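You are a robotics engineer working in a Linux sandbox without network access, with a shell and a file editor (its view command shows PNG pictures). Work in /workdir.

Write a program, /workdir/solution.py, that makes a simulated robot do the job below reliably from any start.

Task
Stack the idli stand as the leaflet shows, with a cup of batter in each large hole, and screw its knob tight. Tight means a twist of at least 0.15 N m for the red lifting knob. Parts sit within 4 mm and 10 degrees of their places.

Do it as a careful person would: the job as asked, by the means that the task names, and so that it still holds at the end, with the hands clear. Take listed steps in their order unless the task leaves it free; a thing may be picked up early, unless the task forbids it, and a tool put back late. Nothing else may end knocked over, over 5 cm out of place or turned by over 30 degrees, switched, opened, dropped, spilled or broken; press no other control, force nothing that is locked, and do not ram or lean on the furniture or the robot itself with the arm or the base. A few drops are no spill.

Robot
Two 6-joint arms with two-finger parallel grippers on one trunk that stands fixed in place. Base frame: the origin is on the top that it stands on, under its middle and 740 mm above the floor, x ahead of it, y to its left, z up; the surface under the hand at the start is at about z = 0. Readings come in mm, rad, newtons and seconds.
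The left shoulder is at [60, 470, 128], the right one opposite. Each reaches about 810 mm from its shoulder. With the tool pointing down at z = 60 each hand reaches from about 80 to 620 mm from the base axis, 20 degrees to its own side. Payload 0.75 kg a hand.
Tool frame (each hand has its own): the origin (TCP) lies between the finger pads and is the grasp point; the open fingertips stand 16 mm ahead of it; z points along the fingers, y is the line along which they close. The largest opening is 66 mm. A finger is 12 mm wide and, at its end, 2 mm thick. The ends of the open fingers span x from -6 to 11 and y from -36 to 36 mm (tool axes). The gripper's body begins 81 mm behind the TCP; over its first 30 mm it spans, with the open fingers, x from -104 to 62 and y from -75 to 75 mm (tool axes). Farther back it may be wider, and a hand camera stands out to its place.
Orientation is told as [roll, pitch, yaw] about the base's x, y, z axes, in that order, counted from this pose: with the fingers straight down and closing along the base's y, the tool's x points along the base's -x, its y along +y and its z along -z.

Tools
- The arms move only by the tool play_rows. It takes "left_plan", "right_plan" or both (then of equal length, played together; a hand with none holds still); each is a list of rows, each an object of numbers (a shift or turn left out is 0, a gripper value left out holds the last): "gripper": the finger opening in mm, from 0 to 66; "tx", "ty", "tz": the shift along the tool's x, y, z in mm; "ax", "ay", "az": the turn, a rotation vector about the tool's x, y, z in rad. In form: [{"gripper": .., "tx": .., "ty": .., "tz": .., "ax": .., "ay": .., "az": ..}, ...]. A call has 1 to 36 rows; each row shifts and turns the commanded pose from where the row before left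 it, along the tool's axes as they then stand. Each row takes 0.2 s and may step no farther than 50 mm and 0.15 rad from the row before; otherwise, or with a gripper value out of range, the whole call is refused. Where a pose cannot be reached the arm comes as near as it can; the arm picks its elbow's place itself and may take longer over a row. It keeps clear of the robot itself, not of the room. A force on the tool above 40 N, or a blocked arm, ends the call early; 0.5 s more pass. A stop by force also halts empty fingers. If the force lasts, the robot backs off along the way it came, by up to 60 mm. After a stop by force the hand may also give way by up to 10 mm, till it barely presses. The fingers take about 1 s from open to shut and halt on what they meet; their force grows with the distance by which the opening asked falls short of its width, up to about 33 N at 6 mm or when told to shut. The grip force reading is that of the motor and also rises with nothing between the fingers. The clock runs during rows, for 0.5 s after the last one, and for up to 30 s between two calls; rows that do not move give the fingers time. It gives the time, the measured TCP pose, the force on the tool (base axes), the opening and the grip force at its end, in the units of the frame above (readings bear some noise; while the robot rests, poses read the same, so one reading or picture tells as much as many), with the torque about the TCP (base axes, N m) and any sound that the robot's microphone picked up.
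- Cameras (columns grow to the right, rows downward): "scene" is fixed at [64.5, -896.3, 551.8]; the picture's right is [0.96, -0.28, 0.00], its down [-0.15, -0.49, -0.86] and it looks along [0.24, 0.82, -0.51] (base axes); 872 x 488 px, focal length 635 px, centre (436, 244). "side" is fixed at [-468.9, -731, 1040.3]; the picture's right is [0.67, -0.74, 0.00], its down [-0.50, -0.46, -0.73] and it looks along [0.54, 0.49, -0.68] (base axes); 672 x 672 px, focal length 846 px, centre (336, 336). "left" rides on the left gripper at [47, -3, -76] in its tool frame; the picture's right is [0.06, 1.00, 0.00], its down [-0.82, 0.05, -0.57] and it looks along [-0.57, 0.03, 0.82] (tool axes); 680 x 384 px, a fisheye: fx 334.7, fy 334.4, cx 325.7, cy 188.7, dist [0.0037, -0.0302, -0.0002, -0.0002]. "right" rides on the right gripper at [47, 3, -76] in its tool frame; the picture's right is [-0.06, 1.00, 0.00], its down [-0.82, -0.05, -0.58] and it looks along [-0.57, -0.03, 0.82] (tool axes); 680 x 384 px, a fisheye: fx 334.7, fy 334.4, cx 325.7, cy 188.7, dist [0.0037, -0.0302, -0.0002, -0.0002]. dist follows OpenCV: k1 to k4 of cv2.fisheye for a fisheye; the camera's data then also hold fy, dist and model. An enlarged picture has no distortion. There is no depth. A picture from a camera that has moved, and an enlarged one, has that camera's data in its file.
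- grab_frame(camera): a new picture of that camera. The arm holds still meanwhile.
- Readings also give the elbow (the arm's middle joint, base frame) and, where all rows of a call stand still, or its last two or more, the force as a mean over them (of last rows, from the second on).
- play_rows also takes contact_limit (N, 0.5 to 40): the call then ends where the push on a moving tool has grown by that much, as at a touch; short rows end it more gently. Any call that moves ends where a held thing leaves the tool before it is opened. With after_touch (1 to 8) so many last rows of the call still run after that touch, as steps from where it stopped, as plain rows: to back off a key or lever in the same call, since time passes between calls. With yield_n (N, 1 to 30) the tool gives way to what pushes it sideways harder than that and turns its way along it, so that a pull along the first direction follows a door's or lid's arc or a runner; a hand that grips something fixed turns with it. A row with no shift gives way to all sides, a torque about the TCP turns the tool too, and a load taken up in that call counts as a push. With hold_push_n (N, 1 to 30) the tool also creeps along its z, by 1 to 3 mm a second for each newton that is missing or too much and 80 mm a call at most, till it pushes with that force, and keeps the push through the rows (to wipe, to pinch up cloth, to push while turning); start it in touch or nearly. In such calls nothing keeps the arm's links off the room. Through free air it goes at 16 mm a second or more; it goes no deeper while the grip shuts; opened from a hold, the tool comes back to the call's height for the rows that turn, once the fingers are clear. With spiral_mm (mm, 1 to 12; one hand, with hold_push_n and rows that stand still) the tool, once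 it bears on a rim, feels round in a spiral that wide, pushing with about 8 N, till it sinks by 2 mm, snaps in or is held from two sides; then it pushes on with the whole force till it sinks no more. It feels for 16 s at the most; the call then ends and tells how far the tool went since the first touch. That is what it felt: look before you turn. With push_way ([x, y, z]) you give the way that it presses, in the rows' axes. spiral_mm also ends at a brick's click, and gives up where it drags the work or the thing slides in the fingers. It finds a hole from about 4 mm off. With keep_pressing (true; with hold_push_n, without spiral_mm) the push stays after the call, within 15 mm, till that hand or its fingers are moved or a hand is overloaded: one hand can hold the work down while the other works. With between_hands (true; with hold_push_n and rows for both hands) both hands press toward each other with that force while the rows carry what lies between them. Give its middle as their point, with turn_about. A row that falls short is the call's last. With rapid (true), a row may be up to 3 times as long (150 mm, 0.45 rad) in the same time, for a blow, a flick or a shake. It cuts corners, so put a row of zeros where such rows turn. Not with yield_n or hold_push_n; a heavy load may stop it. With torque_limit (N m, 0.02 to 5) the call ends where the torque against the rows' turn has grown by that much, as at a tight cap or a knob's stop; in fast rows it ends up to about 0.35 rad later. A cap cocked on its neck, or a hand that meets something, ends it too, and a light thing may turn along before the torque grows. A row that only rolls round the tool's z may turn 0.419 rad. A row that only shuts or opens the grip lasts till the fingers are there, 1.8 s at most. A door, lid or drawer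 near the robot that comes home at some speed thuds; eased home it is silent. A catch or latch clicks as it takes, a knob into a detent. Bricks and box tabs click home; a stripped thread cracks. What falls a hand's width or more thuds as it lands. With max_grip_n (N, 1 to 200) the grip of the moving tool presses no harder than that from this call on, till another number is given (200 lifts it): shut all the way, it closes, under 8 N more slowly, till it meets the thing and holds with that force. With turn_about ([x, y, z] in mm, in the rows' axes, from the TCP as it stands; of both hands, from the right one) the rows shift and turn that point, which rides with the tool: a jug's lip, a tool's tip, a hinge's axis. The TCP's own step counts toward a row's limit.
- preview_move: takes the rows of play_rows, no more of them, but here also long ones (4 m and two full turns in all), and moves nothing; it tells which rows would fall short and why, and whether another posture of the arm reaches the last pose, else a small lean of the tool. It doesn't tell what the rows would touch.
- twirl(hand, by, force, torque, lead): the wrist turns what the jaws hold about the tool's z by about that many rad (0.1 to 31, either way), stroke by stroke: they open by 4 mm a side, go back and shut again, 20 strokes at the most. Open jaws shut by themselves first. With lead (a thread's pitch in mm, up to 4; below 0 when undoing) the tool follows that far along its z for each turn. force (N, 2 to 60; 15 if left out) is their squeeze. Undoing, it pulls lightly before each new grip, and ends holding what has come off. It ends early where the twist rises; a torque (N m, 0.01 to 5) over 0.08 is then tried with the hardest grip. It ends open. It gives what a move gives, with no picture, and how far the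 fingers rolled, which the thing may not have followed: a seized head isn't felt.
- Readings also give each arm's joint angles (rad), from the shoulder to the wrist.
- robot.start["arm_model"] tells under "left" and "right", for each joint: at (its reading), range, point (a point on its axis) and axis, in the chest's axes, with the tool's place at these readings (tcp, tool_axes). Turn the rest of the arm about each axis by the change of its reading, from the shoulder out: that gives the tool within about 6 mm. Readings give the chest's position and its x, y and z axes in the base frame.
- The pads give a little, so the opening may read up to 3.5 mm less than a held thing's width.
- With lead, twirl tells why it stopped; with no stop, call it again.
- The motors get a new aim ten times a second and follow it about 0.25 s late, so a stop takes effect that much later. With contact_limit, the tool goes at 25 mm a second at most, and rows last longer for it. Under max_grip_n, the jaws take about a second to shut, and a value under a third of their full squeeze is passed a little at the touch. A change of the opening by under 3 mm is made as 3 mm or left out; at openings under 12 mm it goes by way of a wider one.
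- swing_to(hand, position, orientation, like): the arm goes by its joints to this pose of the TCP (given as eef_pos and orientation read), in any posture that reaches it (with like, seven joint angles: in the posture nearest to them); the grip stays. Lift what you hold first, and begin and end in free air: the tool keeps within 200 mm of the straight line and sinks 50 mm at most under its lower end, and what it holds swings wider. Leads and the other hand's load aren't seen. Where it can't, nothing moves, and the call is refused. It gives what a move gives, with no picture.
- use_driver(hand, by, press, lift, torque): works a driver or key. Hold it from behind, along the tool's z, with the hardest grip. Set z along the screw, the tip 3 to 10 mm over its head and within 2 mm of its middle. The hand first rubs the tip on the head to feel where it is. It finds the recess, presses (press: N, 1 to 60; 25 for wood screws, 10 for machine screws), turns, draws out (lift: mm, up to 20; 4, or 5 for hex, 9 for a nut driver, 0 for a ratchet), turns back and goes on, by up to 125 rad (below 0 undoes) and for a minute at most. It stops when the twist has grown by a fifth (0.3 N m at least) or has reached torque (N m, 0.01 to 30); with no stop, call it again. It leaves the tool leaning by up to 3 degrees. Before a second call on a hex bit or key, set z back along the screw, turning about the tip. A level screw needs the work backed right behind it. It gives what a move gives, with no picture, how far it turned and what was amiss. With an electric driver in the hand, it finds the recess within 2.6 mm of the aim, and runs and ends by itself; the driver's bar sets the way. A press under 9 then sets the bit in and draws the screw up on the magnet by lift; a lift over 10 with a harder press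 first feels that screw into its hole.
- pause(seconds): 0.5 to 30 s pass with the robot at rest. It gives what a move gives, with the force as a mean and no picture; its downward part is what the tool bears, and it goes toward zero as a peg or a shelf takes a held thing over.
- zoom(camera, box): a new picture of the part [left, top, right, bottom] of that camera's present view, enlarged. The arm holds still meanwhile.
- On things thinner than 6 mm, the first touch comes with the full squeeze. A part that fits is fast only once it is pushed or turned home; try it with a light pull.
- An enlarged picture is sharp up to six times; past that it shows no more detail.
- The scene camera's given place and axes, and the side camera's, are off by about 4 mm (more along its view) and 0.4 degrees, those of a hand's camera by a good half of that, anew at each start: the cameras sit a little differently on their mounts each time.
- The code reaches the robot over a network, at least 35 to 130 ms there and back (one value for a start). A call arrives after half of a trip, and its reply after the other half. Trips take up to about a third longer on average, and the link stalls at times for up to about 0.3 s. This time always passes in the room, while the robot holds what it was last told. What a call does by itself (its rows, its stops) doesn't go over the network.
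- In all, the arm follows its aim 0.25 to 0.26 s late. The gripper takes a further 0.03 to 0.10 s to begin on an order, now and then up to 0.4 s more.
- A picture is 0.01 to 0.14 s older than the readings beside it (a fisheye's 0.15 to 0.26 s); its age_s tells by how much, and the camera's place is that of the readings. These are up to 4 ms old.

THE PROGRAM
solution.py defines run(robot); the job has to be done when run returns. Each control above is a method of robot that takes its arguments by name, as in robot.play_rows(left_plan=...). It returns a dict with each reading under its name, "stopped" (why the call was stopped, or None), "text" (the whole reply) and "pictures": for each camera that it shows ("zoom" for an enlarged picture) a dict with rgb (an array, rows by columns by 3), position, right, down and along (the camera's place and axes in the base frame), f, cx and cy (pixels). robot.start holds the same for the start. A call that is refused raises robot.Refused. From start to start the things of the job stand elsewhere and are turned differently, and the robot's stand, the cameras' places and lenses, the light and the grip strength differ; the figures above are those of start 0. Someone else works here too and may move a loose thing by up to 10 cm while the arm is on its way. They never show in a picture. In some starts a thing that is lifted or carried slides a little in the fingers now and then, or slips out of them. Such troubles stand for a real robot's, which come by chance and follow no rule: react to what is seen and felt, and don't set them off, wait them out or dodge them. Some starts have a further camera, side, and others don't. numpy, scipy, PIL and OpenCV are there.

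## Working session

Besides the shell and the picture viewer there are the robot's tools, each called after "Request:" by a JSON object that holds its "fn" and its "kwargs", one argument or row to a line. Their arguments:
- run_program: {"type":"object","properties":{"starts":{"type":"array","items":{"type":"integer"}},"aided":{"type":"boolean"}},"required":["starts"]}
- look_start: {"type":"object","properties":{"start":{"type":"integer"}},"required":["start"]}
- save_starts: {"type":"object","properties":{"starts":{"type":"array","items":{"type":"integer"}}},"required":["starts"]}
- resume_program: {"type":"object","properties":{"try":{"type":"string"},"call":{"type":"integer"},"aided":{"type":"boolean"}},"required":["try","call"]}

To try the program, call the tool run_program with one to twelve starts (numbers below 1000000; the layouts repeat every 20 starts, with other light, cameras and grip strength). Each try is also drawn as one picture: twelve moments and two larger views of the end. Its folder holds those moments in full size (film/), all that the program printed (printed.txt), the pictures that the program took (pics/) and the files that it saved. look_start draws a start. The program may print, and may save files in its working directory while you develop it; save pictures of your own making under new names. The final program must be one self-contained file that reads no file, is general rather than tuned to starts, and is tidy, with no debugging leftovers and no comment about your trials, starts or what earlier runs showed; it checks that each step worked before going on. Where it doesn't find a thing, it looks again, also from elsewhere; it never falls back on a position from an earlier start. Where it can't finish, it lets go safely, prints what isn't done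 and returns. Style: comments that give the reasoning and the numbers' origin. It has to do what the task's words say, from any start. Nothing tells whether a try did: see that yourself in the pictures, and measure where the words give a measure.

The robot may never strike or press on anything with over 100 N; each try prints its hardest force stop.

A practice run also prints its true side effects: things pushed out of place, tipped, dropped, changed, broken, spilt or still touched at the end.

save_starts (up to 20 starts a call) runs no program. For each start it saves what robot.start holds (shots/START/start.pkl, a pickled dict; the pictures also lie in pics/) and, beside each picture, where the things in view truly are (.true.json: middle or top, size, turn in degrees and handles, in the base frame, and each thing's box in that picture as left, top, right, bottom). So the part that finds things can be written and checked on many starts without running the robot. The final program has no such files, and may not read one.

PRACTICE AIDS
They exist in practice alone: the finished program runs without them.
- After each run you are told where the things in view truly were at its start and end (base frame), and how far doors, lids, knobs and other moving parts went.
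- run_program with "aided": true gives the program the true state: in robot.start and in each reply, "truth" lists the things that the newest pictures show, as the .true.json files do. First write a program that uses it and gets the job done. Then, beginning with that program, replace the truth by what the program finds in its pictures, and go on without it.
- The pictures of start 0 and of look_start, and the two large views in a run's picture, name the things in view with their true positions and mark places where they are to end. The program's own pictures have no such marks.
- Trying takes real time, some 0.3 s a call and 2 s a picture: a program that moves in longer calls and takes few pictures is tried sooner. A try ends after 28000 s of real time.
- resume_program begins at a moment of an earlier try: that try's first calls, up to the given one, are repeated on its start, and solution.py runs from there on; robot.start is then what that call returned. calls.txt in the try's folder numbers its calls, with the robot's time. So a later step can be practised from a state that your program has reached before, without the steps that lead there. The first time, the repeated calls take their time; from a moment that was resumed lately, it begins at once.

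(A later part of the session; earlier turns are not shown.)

```bash
cd /workdir && wc -l dev/*.py && cat dev/core.py
```

```text
    32 dev/base0.py
     2 dev/build.py
    11 dev/c1.py
     3 dev/c2.py
    18 dev/c3.py
    27 dev/c4.py
   741 dev/core.py
   678 dev/core_v1.py
    45 dev/err1.py
    48 dev/err2.py
    27 dev/expA.py
    30 dev/expB.py
    24 dev/expC.py
    16 dev/expD.py
    29 dev/expE.py
    41 dev/expK.py
    49 dev/expW.py
    10 dev/fitview.py
    24 dev/fr1.py
    20 dev/fr2.py
    26 dev/fr3.py
    14 dev/fr4.py
     8 dev/fr5.py
    10 dev/geo1.py
    24 dev/geo2.py
    10 dev/geo3.py
    25 dev/geo4.py
   468 dev/job.py
   227 dev/job_v1.py
    21 dev/kin0.py
    50 dev/log.py
    10 dev/mkstate.py
    60 dev/mock.py
    34 dev/off.py
   141 dev/parts.py
   120 dev/parts_v1.py
    13 dev/q1.py
     8 dev/q2.py
    12 dev/q3.py
    14 dev/q4.py
    10 dev/q5.py
    12 dev/rd.py
   193 dev/scene.py
   136 dev/scene_v1.py
     9 dev/show.py
     3 dev/state.py
   210 dev/survey.py
   116 dev/survey_v1.py
    46 dev/t1.py
    51 dev/t2.py
    18 dev/t3.py
    20 dev/t4.py
    24 dev/t5.py
    71 dev/vis0.py
    13 dev/w1.py
    26 dev/w2.py
    13 dev/w3.py
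     8 dev/w4.py
    22 dev/w5.py
     8 dev/z1.py
  4179 total
"""Stack the idli stand: cups, spacers and plates in the leaflet's order, then washer and knob.

The arms' readings are off by degrees while the post leaves half a millimetre of play, so the
program first calibrates both arms from hand-camera pictures of the parts, and then looks again
from close by before every grip and every fit. Lengths are in mm, angles in rad.
"""
import collections
import functools
import itertools

import cv2
import numpy as np
from scipy.sparse.csgraph import dijkstra
from scipy.spatial import ConvexHull
from scipy.spatial.transform import Rotation

UP = np.array([0.0, 0.0, 1.0])
DEG = np.pi / 180


class Setback(Exception):
    """Something did not go as planned, but the step can be tried again; the message says what."""


class Stuck(Exception):
    """The job cannot be finished; the message says why."""


# ---------------------------------------------------------------- geometry

def rotation(vector):
    return cv2.Rodrigues(np.asarray(vector, float))[0]


def rotation_vector(matrix):
    return Rotation.from_matrix(matrix).as_rotvec()


def pose(point=(0, 0, 0), axes=np.eye(3)):
    result = np.eye(4)
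    result[:3, :3], result[:3, 3] = axes, point
    return result


def level_pose(point, yaw=0.0):
    return pose(point, rotation(UP * yaw))


def inverse(frame):
    return pose(-frame[:3, 3] @ frame[:3, :3], frame[:3, :3].T)


def carry(frame, points):
    """Points given in a frame, expressed in that frame's parent."""
    return np.asarray(points, float) @ frame[:3, :3].T + frame[:3, 3]


def shifted(frame, shift):
    return pose(frame[:3, 3] + shift, frame[:3, :3])


def difference(goal, frame):
    """The shift and the rotation vector (parent's axes) that lead from frame to goal."""
    return np.r_[goal[:3, 3] - frame[:3, 3], rotation_vector(goal[:3, :3] @ frame[:3, :3].T)]


def nudged(frame, step):
    return pose(frame[:3, 3] + step[:3], rotation(step[3:]) @ frame[:3, :3])


def yaw_of(frame):
    return np.arctan2(frame[1, 0], frame[0, 0])


def tilt_of(frame):
    return np.arccos(np.clip(frame[2, 2], -1, 1))


def wrap(angle, period=2 * np.pi):
    return (angle + period / 2) % period - period / 2


def unit(vectors):
    return vectors / (np.linalg.norm(vectors, axis=-1, keepdims=True) + 1e-12)


FINGERS_DOWN = np.diag([-1.0, 1.0, -1.0])
WRIST = np.array([0.0, 0.0, -200.0])  # where the three wrist axes meet, in the tool frame


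def heading(tool):
    """The yaw of a tool, told by its closing line, which stays level whatever the lean."""
    return np.arctan2(-tool[0, 1], tool[1, 1])


def tool_axes(yaw, lean):
    """Fingers down with a level closing line. A negative lean brings the camera over the tips."""
    return rotation(UP * yaw) @ rotation([0, -lean, 0]) @ FINGERS_DOWN


def ring(radius, z, count, centre=(0, 0)):
    """Points on a level circle, each with its direction along the circle (six columns)."""
    angle = (np.arange(count) + 0.3) * 2 * np.pi / count
    cos, sin = np.cos(angle), np.sin(angle)
    return np.c_[centre[0] + radius * cos, centre[1] + radius * sin, z + 0 * cos, -sin, cos, 0 * cos]


def line(start, end, count):
    start, end = np.asarray(start, float), np.asarray(end, float)
    along = (np.arange(count)[:, None] + 0.5) / count
    return np.c_[start + along * (end - start), np.tile(unit(end - start), (count, 1))]


class Solid:
    """A convex body, to tell what it hides from a camera and how near it comes to things."""

    def __init__(self, corners, planes=None):
        self.corners = np.asarray(corners, float)
        self.planes = planes
        if planes is None:
            self.planes = np.unique(ConvexHull(self.corners).equations.round(5), axis=0)

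    @staticmethod
    def box(xs, ys, zs):
        return Solid([(x, y, z) for x in xs for y in ys for z in zs])

    @staticmethod
    def drum(radius, bottom, top):
        # A thin post needs corners all along it, or a hand could pass between its ends unnoticed.
        levels = np.linspace(bottom, top, 2 + int((top - bottom) / (2 * radius)))
        return Solid(np.vstack([ring(radius * 1.02, z, 16)[:, :3] for z in levels]))

    def at(self, frame):
        normals = self.planes[:, :3] @ frame[:3, :3].T
        return Solid(carry(frame, self.corners), np.c_[normals, self.planes[:, 3] - normals @ frame[:3, 3]])

    def distance(self, points):
        """A lower bound of each point's distance; negative inside."""
        return (points @ self.planes[:, :3].T + self.planes[:, 3]).max(1)

    def hides(self, eye, points, margin):
        outside = self.planes[:, :3] @ eye + self.planes[:, 3] - margin
        rate = (points - eye) @ self.planes[:, :3].T
        meet = -outside / np.where(np.abs(rate) < 1e-9, 1e-9, rate)
        enter = np.where(rate < 0, meet, 0).max(1)
        leave = np.where(rate >= 0, meet, 1).min(1)
        return np.maximum(enter, 0) < np.minimum(leave, 1)


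# The hand in its tool frame: the robot's data sheet, and pictures of it for the tapers.
FINGER = np.array([(x, y, 16) for x in (-4, 9) for y in (0, 2)]
                  + [(x, y, -32) for x in (-25, 27) for y in (0, 18)]
                  + [(x, y, -81) for x in (-25, 27) for y in (0, 20)], float)
HAND_BODY = [Solid.box((-32, 32), (-76, 76), (-120, -81)),     # rail
             Solid.box((30, 62), (-14, 14), (-92, -68)),       # camera
             Solid.box((-104, -30), (-23, 23), (-135, -92)),   # bracket
             Solid.box((-35, 35), (-35, 35), (-230, -120))]    # wrist
FINGER_SOLIDS = [Solid(FINGER), Solid(FINGER * [1, -1, 1])]
WIDE_OPEN = 66.0
FINGERTIPS = (0, 0, 16)
STILL = {'tx': 0.0}  # a row that does not move


def fingers(gap):
    return [solid.at(pose([0, side * gap / 2, 0])) for solid, side in zip(FINGER_SOLIDS, (1, -1))]


# ---------------------------------------------------------------- pictures

def edge_field(image):
    """Each pixel's edge as a vector of length up to 1. Its angle is doubled, so that it does not
    matter which side of the edge is the brighter one."""
    dx, dy = (cv2.Sobel(image, cv2.CV_32F, *order) / 8 for order in ((1, 0), (0, 1)))
    xx, yy, xy = (dx * dx).sum(2), (dy * dy).sum(2), (dx * dy).sum(2)
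    return np.dstack([xx - yy, 2 * xy]) / (xx + yy + 30)[..., None]


def edge_code(along):
    """What edge_field holds on sharp edges that run along these directions."""
    doubled = 2 * np.arctan2(along[:, 0], -along[:, 1])
    return np.c_[np.cos(doubled), np.sin(doubled)]


class Picture:
    """A hand camera's picture, with the joint angles at which it was taken."""

    def __init__(self, data, arm, scale=1.0):
        # A picture's own pose data are not used: they lie a millimetre off the hand's readings.
        self.arm, self.gap, self.angles = arm, arm.gap, arm.angles
        self.focal = np.array([data['f'], data.get('fy', data['f'])])
        self.fisheye = data['dist'] if data.get('model') == 'fisheye' else None
        # Whole pictures count from a pixel's corner, enlarged ones from its middle.
        self.centre = np.array([data['cx'], data['cy']], float) - 0.5 * (self.fisheye is not None)
        self.rgb = data['rgb']
        if scale < 1:
            self.rgb = cv2.resize(self.rgb, None, fx=scale, fy=scale, interpolation=cv2.INTER_AREA)
            self.focal, self.centre = self.focal * scale, (self.centre + 0.5) * scale - 0.5
        self.size = np.array(self.rgb.shape[1::-1])
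        # The square root evens out the contrast of edges in dark and in bright parts.
        self.image = cv2.GaussianBlur(np.sqrt(self.rgb.astype(np.float32) * 255), (0, 0), 0.9)

    @property
    def tool(self):
        return self.arm.true_tool(self.angles)

    @property
    def camera(self):
        return self.tool @ self.arm.true_mount()

    def project(self, points):
        """Pixels of points that are given in the camera's frame."""
        if self.fisheye is None:
            return points[..., :2] / np.maximum(points[..., 2:], 1e-3) * self.focal + self.centre
        off_axis = np.hypot(points[..., 0], points[..., 1]) + 1e-9
< truncated lines 308-543 >
... @property
    def tool(self):
        return self.true_tool(self.angles)

    def sensitivity(self, angles, torques, seen):
        """The base-frame pose of something seen by the camera, and how each error moves it."""
        tool, axes, pivots, links = self.true_chain(angles, torques)
        camera = tool @ self.true_mount()
        frame = camera @ seen

        def turns(about, through):
            return np.c_[np.cross(about, frame[:3, 3] - through), about]

        def shifts(along):
            return np.c_[along, np.zeros((3, 3))]

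        joints, camera_axes = turns(axes, pivots), camera[:3, :3].T
        return frame, camera, np.vstack([joints, shifts(np.eye(3)), turns(np.eye(3), self.shoulder),
                                         shifts(camera_axes), turns(camera_axes, camera[:3, 3]),
                                         joints[1:5] * torques[:, None], shifts(links)]).T

    def angles_for(self, goal, angles, chain=None):
        """Newton's method from the given angles; by the readings' geometry unless a chain is given."""
        scale = np.r_[1, 1, 1, 200, 200, 200]
        for _ in range(25):
            tool, axes, pivots, _ = (chain or self.chain)(angles)
            miss = difference(goal, tool) * scale
            if np.abs(miss).max() < 0.01:
                break
            jacobian = np.c_[np.cross(axes, tool[:3, 3] - pivots), axes].T * scale[:, None]
            step = np.linalg.solve(jacobian.T @ jacobian + 4 * np.eye(6), jacobian.T @ miss)
            angles = angles + step / max(1, np.abs(step).max() / 0.5)
            angles[2] = max(angles[2], self.limits[2, 0])
        return angles

    def strain(self, tool):
        """How far the wrist is from the shoulder, and how far the hand is turned from straight out."""
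        wrist = carry(tool, WRIST) - self.shoulder
        return np.linalg.norm(wrist), abs(wrap(heading(tool) - np.arctan2(wrist[1], wrist[0])))

    def is_easy(self, tool):
        """A quick test of reach, with room for corrections: the arm is 606 mm long, the hand turns 175 degrees."""
        stretch, twist = self.strain(tool)
        return 150 < stretch < 595 and twist < 165 * DEG

    def reach(self, goal, angles=None):
        """The angles that put the true tool at goal, or None if a joint would come near its end."""
        wrist = carry(goal, WRIST) - self.shoulder
        if np.linalg.norm(wrist) > 603:
            return None
        if angles is None:
            side = self.axes[0, 2]
            angles = np.array([side * np.arctan2(wrist[1], wrist[0]), 0, 1.5, 0, 1.4, 0])
            angles[5] = wrap(angles[0] - side * heading(goal))
            angles = self.angles_for(goal, angles)
            angles[5] = wrap(angles[5])
        torques = self.gravity_torques(angles)
        angles = self.angles_for(goal, angles, lambda trial: self.true_chain(trial, torques))
        inside = (angles > self.limits[:, 0] + 0.06).all() and (angles < self.limits[:, 1] - 0.06).all()
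        there = np.abs(difference(goal, self.true_chain(angles, torques)[0])).max() < 0.05
        return angles if inside and there else None

    def lag(self, angles, push):
        """How far the command is ahead of joints at these angles."""
        load = np.r_[0, self.gravity_torques(angles), 0]
        return push * (self.PLAY + self.PLAY_PER_LOAD * np.abs(load)) - self.SAG * load + self.bias

    def call(self, control, **arguments):
        try:
            self.read(control(**arguments))
        except self.robot.Refused as refusal:
            self.aim = None
            raise Setback(f'a move of the {self.name} hand was refused: {refusal}')
        for name in self.reply:
            if 'out of reach' in name:  # the command has stayed where the arm got to
                self.aim = None
                raise Setback(name)

    def anchor(self):
        """Rows count from the commanded pose, which no reading tells: set it, without moving the arm."""
        self.push, self.bias = np.zeros(6), np.zeros(6)
        aim = self.angles + self.lag(self.angles, 0)
        command = self.chain(aim)[0]
        orientation = Rotation.from_matrix(command[:3, :3] @ FINGERS_DOWN).as_euler('xyz')
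        self.call(self.robot.swing_to, hand=self.name, position=command[:3, 3].tolist(),
                  orientation=orientation.tolist(), like=np.insert(self.angles, 2, 0).tolist())
        self.aim = aim

    def play(self, rows, **options):
        """Play rows; tells why the robot stopped early, if it did. The command is then no longer known."""
        self.call(self.robot.play_rows, **{self.name + '_plan': rows}, **options)
        if self.reply['stopped']:
            self.aim = None
        return self.reply['stopped']

    def follow(self, path, touching=False):
        """Play a list of joint angles, the command leading each joint by what it will lag.

        What a move through free air ends short is added to later commands, though not in full:
        the joints stick and jump by chance, too.
        """
        if self.aim is None:
            self.anchor()
        aim, push, before, rows = self.aim, self.push, self.angles, []
        for angles in path:
            # Undoing the play of shoulder or elbow is too coarse a step for errors of a few mrad.
            push = np.clip(push + (angles - before) / [0.0005, 0.002, 0.002, 0.001, 0.001, 0.001], -1, 1)
            command, aim, before = self.chain(aim)[0], angles + self.lag(angles, push), angles
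            step = difference(inverse(command) @ self.chain(aim)[0], np.eye(4))
            rows.append(dict(zip(('tx', 'ty', 'tz', 'ax', 'ay', 'az'), step.tolist())))
        stopped = self.play(rows + [STILL] * 2)
        if stopped:
            raise Setback(stopped)
        self.aim, self.push = aim, push
        if not touching:
            self.bias = self.bias + 0.7 * np.clip(path[-1] - self.angles, -0.02, 0.02)

    def roll(self, angle, step, **options):
        """Turn the last joint alone, by about step a row; tells whether it got all the way."""
        if self.aim is None:
            self.anchor()
        count = int(np.ceil(abs(angle) / step))
        if self.play([{'az': angle / count}] * count + [STILL] * 2, **options):
            return False
        self.aim = self.aim + np.r_[np.zeros(5), angle]
        return True

    def way(self, start, goal):
        """The poses between two poses, by share of the way.

        The wrist goes round the shoulder and the hand never turns through the gap in its range,
        so the whole way is in reach if its ends are. The turn about the vertical is kept apart
        from the change of lean, which leaves a held thing level.
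        """
        def polar(tool):
            x, y, _ = carry(tool, WRIST) - self.shoulder
            bearing = np.arctan2(y, x)
            return np.array([np.hypot(x, y), bearing, tool[2, 3], bearing + wrap(heading(tool) - bearing)])

        first, change = polar(start), polar(goal) - polar(start)
        rest = rotation_vector(start[:3, :3].T @ rotation(-UP * change[3]) @ goal[:3, :3])

        def at(share):
            radius, bearing, z, _ = first + share * change
            axes = rotation(UP * change[3] * share) @ start[:3, :3] @ rotation(rest * share)
            x, y, _ = self.shoulder + radius * np.array([np.cos(bearing), np.sin(bearing), 0]) - axes @ WRIST
            return pose([x, y, z], axes)
        return at

    def line_to(self, goal, pace=30.0, touching=False):
        """Move the true tool to goal, at most pace mm a row, easing in and out."""
        if self.reach(goal) is None:
            raise Setback(f'the {self.name} hand cannot reach {goal[:3, 3].round()}')
        at = self.way(self.tool, goal)
        steps = np.array([difference(at(share + 0.1), at(share)) for share in np.arange(10) / 10])
        # A row may turn 0.15 rad, of which the joints' play can take up a fifth.
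        rows = 10 * max(np.linalg.norm(steps[:, :3], axis=1).max() / pace, np.linalg.norm(steps[:, 3:], axis=1).max() / 0.11)
        count = max(int(np.ceil(rows)), 1)
        # A long soft end keeps the joints from swinging past.
        ramp = np.ones(min(count, 3) + 1)
        speeds = np.convolve(np.convolve(np.ones(count), ramp), ramp[1:])
        shares = np.cumsum(speeds) / speeds.sum()
        for part in np.array_split(shares, len(shares) // 34 + 1):
            angles, path = self.angles, []
            for share in part:
                angles = self.angles_for(at(share), angles, self.true_chain)
                path.append(angles)
            self.follow(path, touching or part[-1] < shares[-1])

    def miss(self, goal, point=FINGERTIPS):
        """How far a point of the tool frame is from where goal would put it."""
        return carry(self.tool, point) - carry(goal, point)

    def land(self, goal, point=FINGERTIPS, within=1.5, tries=3):
        """Come down to goal through free air, till a point of the tool frame is within so many mm of its place.

        From rest the joints do not take small steps, they jump by 1 to 3 mm. So a miss is mended
        by rising a little and coming down again, with all joints in motion.
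        """
        self.line_to(goal, 8)
        for _ in range(tries - 1):
            miss = self.miss(goal, point)
            if np.hypot(*miss[:2]) < within and abs(miss[2]) < 2:
                break
            self.follow([self.angles_for(shifted(goal, UP * z), self.angles, self.true_chain)
                         for z in (4, 7, 7, 5, 3, 1.2, 0)])

    def press(self, force, **options):
        """Creep along the fingers till they push with that force."""
        self.play([STILL] * 7, hold_push_n=force, **options)
        self.aim = None

    def grip(self, gap, force=200):
        """Open or shut the fingers, and let them come to rest."""
        for rows in ([{'gripper': float(gap)}, STILL], [STILL] * 2):
            if self.play(rows, max_grip_n=force):
                raise Setback(self.reply['stopped'])

    def look(self):
        return Picture(self.robot.grab_frame(camera=self.name)['pictures'][self.name], self)

    def look_closely(self, point, across):
        """An enlarged picture of about so many mm round a point (base frame), at 6 pixels to the mm."""
        whole = self.whole_picture
        point = carry(inverse(self.tool @ self.true_mount()), point)
        half = np.clip(across / 2 * whole.focal[0] / np.linalg.norm(point), 57, 180)  # 57: six times
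        middle = np.clip(whole.project(point), half, whole.size - half)
        box = [int(value) for value in np.r_[middle - half, middle + half]]
        data = self.robot.zoom(camera=self.name, box=box)['pictures']['zoom']
        return Picture(data, self, 6 * np.linalg.norm(point) / data['f'])


# ---------------------------------------------------------------- calibration

class Mark:
    """A level thing that stands still, as a landmark: x, y, z and yaw of its frame."""

    def __init__(self, point, yaw=0.0, height_spread=0.2):
        self.state = np.r_[point, yaw].astype(float)
        self.height, self.height_spread = point[2], height_spread

    @property
    def point(self):
        return self.state[:3].copy()

    @property
    def frame(self):
        return level_pose(self.state[:3], self.state[3])


class Calibration:
    """Finds the arms' errors and the landmarks' places that best explain all sightings."""

    def __init__(self, arms):
        self.arms, self.records, self.slots, self.covariance = arms, [], {}, None

    @staticmethod
    def record(sighting, mark, whole):
        """A plate's whole pose, or only the line of sight to a small round thing, with its weights."""
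        frame = sighting.frame
        if whole:
            quarters = round((mark.state[3] - yaw_of(sighting.in_base)) / (np.pi / 2))
            frame = frame @ level_pose((0, 0, 0), quarters * np.pi / 2)
            # Neighbouring edge points err alike, hence the factor; the floor is what the arm model misses.
            spread = (6 * np.linalg.inv(sighting.information + 1e-3 * np.eye(6))
                      + np.diag([0.25 ** 2] * 3 + [0.0015 ** 2] * 3))
            weights = np.linalg.inv(np.linalg.cholesky(spread))
        else:
            across = np.linalg.svd(frame[None, :3, 3])[2][1:]
            weights = np.c_[across, np.zeros((2, 3))] / (0.3 + 0.002 * np.linalg.norm(frame[:3, 3]))
        return sighting.arm, sighting.angles, sighting.arm.gravity_torques(sighting.angles), frame, weights, mark

    def add(self, sighting, mark, whole=True):
        self.records.append(self.record(sighting, mark, whole))

    def linearised(self, arm, angles, torques, seen, weights, mark):
        frame, camera, effects = arm.sensitivity(angles, torques, seen)
        weights = weights @ np.kron(np.eye(2), camera[:3, :3].T)
        jacobian = weights @ np.c_[effects, -np.eye(6)[:, [0, 1, 2, 5]]]
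        return weights @ difference(mark.frame, frame), jacobian, np.r_[self.slots[arm], self.slots[mark]]

    def surprise(self, sighting, mark):
        """By how many standard deviations a plate is seen away from where it should be."""
        if mark not in self.slots:
            return 0.0
        miss, jacobian, where = self.linearised(*self.record(sighting, mark, True))
        spread = np.eye(6) + jacobian @ self.covariance[np.ix_(where, where)] @ jacobian.T
        return np.sqrt(miss @ np.linalg.solve(spread, miss) / 6)

    def solve(self, rounds=2):
        marks = list(dict.fromkeys(record[-1] for record in self.records))
        size = len(Arm.ERROR_SIZES)
        self.slots = {arm: np.arange(size) + size * index for index, arm in enumerate(self.arms)}
        self.slots.update({mark: np.arange(4) + size * len(self.arms) + 4 * index for index, mark in enumerate(marks)})
        stiffness = 1 / np.concatenate([Arm.ERROR_SIZES] * len(self.arms)
                                       + [[300, 300, mark.height_spread, 3] for mark in marks]) ** 2
        for turn in range(rounds):
            normal = np.diag(stiffness)
            pull = stiffness * np.concatenate([-arm.errors for arm in self.arms]
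                                              + [[0, 0, mark.height - mark.state[2], 0] for mark in marks])
            for record in self.records:
                miss, jacobian, where = self.linearised(*record)
                # Only the last round discounts outliers: before it everything may be far off.
                trust = 1 / (1 + np.mean(miss ** 2) / 6) if turn == rounds - 1 else 1
                normal[np.ix_(where, where)] += trust * jacobian.T @ jacobian
                pull[where] += trust * jacobian.T @ miss
            self.covariance = np.linalg.inv(normal)
            step = self.covariance @ pull
            for arm in self.arms:
                arm.errors = arm.errors + step[self.slots[arm]]
            for mark in marks:
                mark.state = mark.state + step[self.slots[mark]]
```

```bash
cd /workdir && cat dev/parts.py dev/scene.py
```

```text
# ---------------------------------------------------------------- the parts

# Sizes were measured in calibrated pictures. Each part's frame lies in the middle of its top face
# (a plate's in that of its sheet).
TRAY_FLOOR = 4.0
HOLES = 36.06 * np.array([(1, 1, 0), (-1, 1, 0), (-1, -1, 0), (1, -1, 0)], float)
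SHEET, HUB_RADIUS, HUB_TOP = 3.0, 10.0, 14.0
TIER = 44.0                    # sheet, hub and spacer
SHOULDER, TIP = 128.0, 140.0   # over the base's sheet: where the square post ends, and the stud
STAND_SHEET = 24.0             # over the table
CUP_BAND = 12.3                # the straight part of a cup, which stays above its plate


class Kind:
    """A round part: its size, its outline as a camera sees it, and its colour."""

    spread = np.array([6, 6, 0.05, 0.001, 0.001, 0.001])  # too small to tell height and tilt from afar

    def __init__(self, name, height, profile, bore=0.0, tint=None, rest=None):
        """profile lists radius and depth of the walls from the top down, as far as they make sharp edges."""
        self.name, self.height, self.bore, self.tint = name, height, bore, tint
        self.radius, self.walls = np.max(profile, 0)
        # From close by, walls do tell them.
        self.close_spread = np.array([3, 3, 3, 0.03, 0.03, 0.001]) if self.walls else self.spread
        self.rest = TRAY_FLOOR + height if rest is None else rest  # the frame's height on a tray
        self.top = np.vstack([ring(profile[0][0], 0, 48)] + ([ring(bore, 0, 16)] if bore else []))
        self.skin = np.vstack([ring(radius, -depth, 48)[:, :3] for radius, depth in profile])
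        self.solid = Solid.drum(self.radius, -height, 0)

    def outline(self, eye):
        """The edges seen from eye: the silhouette, the bore, and what shows of the bore's lower end."""
        if not self.walls:
            return self.top

        def on_top(points):
            return eye[:2] + (points[:, :2] - eye[:2]) * eye[2] / (eye[2] - points[:, 2:3])

        hull = self.skin[cv2.convexHull(on_top(self.skin).astype(np.float32), returnPoints=False)[:, 0]]
        hull = np.vstack([hull, hull[:1]])
        length = np.r_[0, np.cumsum(np.linalg.norm(np.diff(on_top(hull), axis=0), axis=1))]
        points = np.stack([np.interp(np.linspace(0, length[-1], 129), length, column) for column in hull.T], 1)
        lower = ring(self.bore, -self.height, 32)
        return np.vstack([np.c_[points[1::2], unit(points[2::2] - points[:-1:2])], self.top[48:],
                          lower[np.linalg.norm(on_top(lower), axis=1) < self.bore - 0.3]])

    def candidates(self, picture, z, centre, half):
        """Rough poses: patches of the part's colour and size, or edges like its top's."""
        grain = max(0.7, self.radius / 10)
        if self.tint is None:
            return picture.matches(self.top, z, centre, half, grain, least=0.2)
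        sunk = self.walls / 2
        image, valid, places = picture.from_above(z - sunk, centre, half + 2 * self.radius, grain)
        tint = self.tint(image ** 2 / 255).astype(np.float32)

        def mean(radius):
            width = radius / grain
            weight = cv2.GaussianBlur(valid.astype(np.float32), (0, 0), width)
            return cv2.GaussianBlur(tint * valid, (0, 0), width) / (weight + 1e-6)

        score = (mean(0.5 * self.radius) - mean(1.2 * self.radius)) * valid
        peaks = (score >= cv2.dilate(score, np.ones((int(2 * self.radius / grain) | 1,) * 2, np.uint8))) & (score > 0.1)
        middles = [places[cell] for cell in sorted(zip(*np.nonzero(peaks)), key=lambda cell: -score[cell])]
        # Seen at a slant, the strongest colour may lie anywhere from a wall's foot to its top.
        eye = picture.camera[:3, 3]
        return [level_pose(np.r_[(eye + (middle - eye) * (eye[2] - z + depth) / (eye[2] - middle[2]))[:2], z])
                for middle in middles for depth in np.unique(self.walls * np.array([0.15, 0.5, 0.85]))]

    def has_colour(self, picture, frame, solids=()):
        if self.tint is None:
            return True
        inner = np.vstack([ring(0.6 * self.radius, -share * self.walls, 8)[:, :3] for share in (0, 0.3, 0.6, 0.9)])
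        colours, shown = picture.colours(carry(frame, inner), solids)
        return shown.sum() >= 8 and np.median(self.tint(colours[shown])) > 0.5

    def find(self, picture, z, centre, half, solids=()):
        """Sightings of such parts standing at height z within half of centre, the best first."""
        eye, found = picture.camera[:3, 3], []
        for guess in self.candidates(picture, z, centre, half)[:30]:
            # At more than 50 degrees from the vertical, parts hide each other and the trays glare.
            if unit(eye - guess[:3, 3])[2] < 0.64 or not self.has_colour(picture, guess, solids):
                continue
            seen = picture.fit(self.outline, guess, self.spread, self.radius ** 0.45, solids)
            if seen and seen.match > 0.7 and seen.cover > 0.45 and self.has_colour(picture, seen.in_base, solids):
                found.append(seen)
        found.sort(key=lambda seen: -seen.cover * seen.match)
        return [seen for index, seen in enumerate(found)
                if all(np.linalg.norm(seen.frame[:3, 3] - other.frame[:3, 3]) > self.radius for other in found[:index])]


def paleness(rgb):
    """Batter is bright in all three colours; trays, wood and shaded steel are not."""
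    return np.clip((rgb.min(-1) - 70) / 80, 0, 1)


def blackness(rgb):
    return np.clip((105 - rgb.max(-1)) / 60, 0, 1)


def redness(rgb):
    """The knob has over twice as much red as green; the wood has at most 1.6 times."""
    return np.clip(rgb[..., 0] / (rgb[..., 1] + 10) - 1.3, 0, 1)


class PlateKind(Kind):
    spread = np.array([20, 20, 15, 0.08, 0.08, 0.1])  # its outline tells its whole pose

    def __init__(self):
        super().__init__('plate', SHEET, [(88.0, 0)])
        self.close_spread = np.array([3, 3, 3, 0.06, 0.06, 0.06])
        small = [ring(2.8, 0, 10, np.array(way) * radius)
                 for way in ((1, 0), (0, 1), (-1, 0), (0, -1)) for radius in (56, 70)]
        self.top = np.vstack([ring(25.4, 0, 48, hole) for hole in HOLES] + small + [ring(self.radius, 2, 96)])

    def candidates(self, picture, z, centre, half):
        return picture.matches(self.top, z, centre, half, 2.0, np.arange(0, 90, 6) * DEG, 0.12)[:4]


class CupKind(Kind):
    def __init__(self):
        super().__init__('cup', 30.0, [(28.8, 0)], tint=paleness)  # its walls mirror what is round them
        self.close_spread = np.array([3, 3, 3, 0.001, 0.001, 0.001])
        self.rim = np.vstack([ring(29.25, 0, 48), ring(27.8, 0, 48)])

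    def outline(self, eye):
        """From close by both edges of the rim show, now one more and now the other."""
        return self.rim if np.linalg.norm(eye) < 150 else self.top


def post_outline(eye):
    """The stud's chamfered tip, which is the frame's origin, and the top of the square below it."""
    corners = [(3.9 * x, 3.9 * y, SHOULDER - TIP - 0.3) for x, y in ((1, 1), (-1, 1), (-1, -1), (1, -1))]
    square = np.vstack([line(corners[index - 1], corners[index], 12) for index in range(4)])
    return np.vstack([ring(2.1, 0, 20), ring(3.0, -1.6, 24), square[~STUD.hides(eye, square[:, :3], 0.2)]])


STUD = Solid.drum(3.0, SHOULDER - TIP, -1.0)
PLATE, CUP = PlateKind(), CupKind()
SPACER = Kind('spacer', 27.0, [(10.0, 0), (10.0, 27)], 6.25, blackness)
WASHER = Kind('washer', 2.0, [(13.0, 0)], 3.6, rest=14.0)  # it lies on a pedestal
KNOB = Kind('knob', 21.0, [(14.2, 0), (15.0, 11), (13.7, 17.5)], tint=redness)

# ---------------------------------------------------------------- what is where

HUB = Solid.drum(HUB_RADIUS, 0, HUB_TOP)
POST = Solid.drum(5.7, -TIP, 0)  # from its tip down, as wide as the square's diagonal
TIERS = Solid.drum(PLATE.radius, -2 * TIER - STAND_SHEET, 0)  # from the uppermost sheet down
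# Someone may move a loose part at any time, so the hands travel above the tallest everywhere.
CLUTTER_TOP = CUP.rest
CLUTTER = Solid.box((-500, 1200), (-1000, 1000), (-50, CLUTTER_TOP))
# The robot's own body: the trunk's foot, its pole that leans back by 19.5 degrees (with the 15 mm
# that the robot keeps from it), and the arms' feet under the shoulders.
ROBOT_BODY = [Solid.drum(55, 0, 60), Solid.drum(48, 0, 120),
              Solid.drum(34, 100, 600).at(pose([40, 0, 0], rotation([0, -19.5 * DEG, 0]))),
              *(Solid.drum(90, 0, 140).at(pose([60, y, 0])) for y in (470, -470))]


class Part:
    """A part and its pose: in the base frame, in its plate's when stacked, in the tool's when held."""

    def __init__(self, kind, frame):
        self.kind, self.frame = kind, frame

    @property
    def point(self):
        return self.frame[:3, 3].copy()

    def solids(self, parent=np.eye(4)):
        return [solid.at(parent @ self.frame) for solid in [self.kind.solid] + [HUB] * (self.kind is PLATE)]


class Stand:
    """The stand as far as it is stacked."""

    def __init__(self, base):
        self.plate = base                   # the sheet of the uppermost plate
        self.tip = shifted(base, UP * TIP)  # the post's tip, turned as its square is
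        self.parts = []                     # what sits on the uppermost plate

    def on_axis(self, z):
        return np.r_[self.tip[:2, 3], z]

    def turn_to_post(self, yaw):
        return wrap(yaw_of(self.tip) - yaw, np.pi / 2)

    def set_plate(self, frame):
        """A 9 mm hole lets a plate turn by 8 degrees on the 8 mm post; the base is one with it."""
        play = 8 * DEG * (frame[2, 3] > STAND_SHEET + 1)
        yaw = yaw_of(frame) + np.clip(self.turn_to_post(yaw_of(frame)), -play, play)
        self.plate, self.tip = frame, level_pose([*frame[:2, 3], self.tip[2, 3]], yaw)

    def set_tip(self, frame):
        self.tip = frame
        self.plate = level_pose(self.on_axis(self.plate[2, 3]), yaw_of(self.plate))

    def outline(self, eye):
        """The uppermost plate's edges, and the rims of the cups that cover its holes."""
        return np.vstack([PLATE.top] + [CUP.outline(eye - part.point) + np.r_[part.point, 0, 0, 0]
                                        for part in self.parts if part.kind is CUP])

    def solids(self, without=()):
        """The parts are set a little low, so that none hides its own rim."""
        parts = [solid for part in self.parts for solid in part.solids(shifted(self.plate, -0.5 * UP))]
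        return parts + [solid.at(frame) for solid, frame in ((HUB, self.plate), (TIERS, self.plate), (POST, self.tip))
                        if solid not in without]


class Scene:
    """The things on the table as last seen, and how the hands get round them."""

    def __init__(self, arms):
        self.arms, self.loose, self.stand = arms, [], None
        self.held = dict.fromkeys(arms)
        # Until the parts are found: everything lower than the post, with 25 mm for the arms' errors.
        self.unknown = [Solid.box((120, 700), (-700, 700), (0, STAND_SHEET + TIP + 25))]
        self.fence_off_leaflet(470, 0)

    def fence_off_leaflet(self, foot_x, middle_y):
        """The leaflet stands behind the parts; it is under 400 mm wide and leans back by over 15 degrees."""
        self.leaflet = Solid([(x + 0.27 * z, middle_y + y, z)
                              for x in (foot_x, foot_x + 200) for y in (-220, 220) for z in (0, 330)])

    def load(self, arm):
        """What the hand holds, as solids in the tool frame."""
        return self.held[arm].solids() if self.held[arm] else []

    def things(self, without=()):
        solids = [solid for part in self.loose if part not in without for solid in part.solids()]
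        return solids + (self.stand.solids(without) if self.stand else [])

    def obstacles(self, arm, without=()):
        others = [solid.at(other.tool) for other in self.arms if other is not arm
                  for solid in HAND_BODY + fingers(other.gap) + self.load(other)]
        fixed = self.unknown + ROBOT_BODY + [self.leaflet] + [CLUTTER] * (CLUTTER not in without)
        return self.things(without) + others + fixed

    @staticmethod
    def clearance(tool, hand, obstacles):
        """The least distance between solids that ride on the tool and the obstacles."""
        corners = carry(tool, np.vstack([solid.corners for solid in hand]))
        distances = [solid.distance(corners).min() for solid in obstacles]
        near = [solid.corners for solid, distance in zip(obstacles, distances) if distance < 110]
        if near:
            points = carry(inverse(tool), np.vstack(near))
            distances += [solid.distance(points).min() for solid in hand]
        return min(distances)

    def best_poses(self, arm, options, without=(), room=2.0):
        """Of (cost, poses) options, the poses that the arm reaches with the most room to spare."""
        hand, obstacles, rated = HAND_BODY + fingers(WIDE_OPEN), self.obstacles(arm, without), []
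        for cost, poses in options:
            if all(arm.is_easy(tool) for tool in poses):
                stretch, twist = np.max([arm.strain(tool) for tool in poses], 0)
                free = min(self.clearance(tool, hand, obstacles) for tool in poses)
                # In mm of room: more than 15 gains nothing; the ends of the arm's ranges cost a little.
                strain = max(stretch - 560, 0) / 8 + max(twist / DEG - 140, 0) / 6
                rated.append((cost + strain - min(free, 15), free, poses))
        for _, free, poses in sorted(rated, key=lambda option: option[0]):
            if free > room and all(arm.reach(tool) is not None for tool in poses):
                return poses
        raise Setback(f'the {arm.name} hand has no room or reach at {options[0][1][0][:3, 3].round()}')

    def route(self, arm, goal):
        """The shortest clear way to goal, by poses above and round its two ends."""
        hand, obstacles = HAND_BODY + fingers(arm.gap) + self.load(arm), self.obstacles(arm)
        ends = [arm.tool, goal]
        # The way keeps 12 mm from everything, except that it may narrow toward an end that is closer.
        margins = [min(self.clearance(tool, hand, obstacles) - 1.5, 12) for tool in ends]

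        def is_clear(tool):
            aside = [np.linalg.norm(difference(end, tool) * [1, 1, 0, 100, 100, 100]) for end in ends]
            wanted = min(12, *(margin + 0.1 * distance for margin, distance in zip(margins, aside)))
            return arm.strain(tool)[0] < 599.5 and self.clearance(tool, hand, obstacles) >= wanted

        def is_open(first, second):
            at, span = arm.way(first, second), difference(second, first)
            shares = np.linspace(0, 1, 3 + int(np.linalg.norm(span[:3]) / 10 + np.linalg.norm(span[3:]) / 0.07))
            return all(is_clear(at(share)) for offset in (2, 0, 3, 1) for share in shares[1:-1][offset::4])

        if is_open(*ends):
            return [goal]
        shifts = [UP * z for z in (15, 30, 50, 80, 120, 170)]
        for radius, z in ((35, 0), (25, 30), (80, 0), (80, 40), (150, 0), (150, 90)):
            shifts += list(ring(radius, z, 10)[:, :3])
        nodes = ends + [tool for tool in (shifted(end, shift) for end in ends for shift in shifts)
                        if is_clear(tool) and arm.is_easy(tool)]
        points = np.array([tool[:3, 3] for tool in nodes])
        lengths = 40 + np.linalg.norm((points[:, None] - points) * [1, 1, 1.5], axis=2)
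        checked = set()
        while True:  # legs are checked only once they lie on the shortest way that is left
            total, previous = dijkstra(lengths, indices=0, return_predecessors=True)
            if np.isinf(total[1]):
                raise Setback(f'the {arm.name} hand finds no clear way to {goal[:3, 3].round()}')
            order = [1]
            while order[0] != 0:
                order.insert(0, previous[order[0]])
            for leg in zip(order, order[1:]):
                if leg not in checked and not is_open(nodes[leg[0]], nodes[leg[1]]):
                    lengths[leg] = lengths[leg[::-1]] = 0  # no leg
                    break
                checked.add(leg)
            else:
                return [nodes[index] for index in order[1:]]

    def lift(self, arm, z):
        """If the fingers or their load are lower than z: straight up, to 6 mm above it."""
        lowest = min(carry(arm.tool, solid.corners)[:, 2].min() for solid in fingers(arm.gap) + self.load(arm))
        if lowest < z:
            arm.line_to(shifted(arm.tool, UP * (z + 6 - lowest)), 10)

    def travel(self, arm, goal):
        self.lift(arm, CLUTTER_TOP + 5)
        for tool in self.route(arm, goal):
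            arm.line_to(tool, 20 if self.held[arm] else 35)

    def park(self, arm):
        """Out of the other hand's way, high over the arm's own tray; what it holds stays level."""
        point = np.array([arm.shoulder[0] + 190, 0.9 * arm.shoulder[1], 240])
        axes = rotation(-UP * heading(arm.tool)) @ arm.tool[:3, :3] if self.held[arm] else FINGERS_DOWN
        if np.linalg.norm(arm.tool[:3, 3] - point) > 60:
            self.travel(arm, pose(point, axes))

    def viewpoint(self, arm, point, distance, turns, leans):
        """A pose from which the camera sees point in the band of its picture that the fingers leave free."""
        sight = np.array([-np.sin(18 * DEG), 0, np.cos(18 * DEG)])
        bearing = np.arctan2(*(point - arm.shoulder)[1::-1])
        options = []
        for rank, (lean, turn) in enumerate(itertools.product(leans, turns)):
            axes = tool_axes(bearing + turn * DEG, lean * DEG)
            options.append((20 * rank, [pose(point - axes @ (distance * sight + arm.mount[:3, 3]), axes)]))
        try:
            return self.best_poses(arm, options, room=12)[0]
        except Setback:
            return None
```

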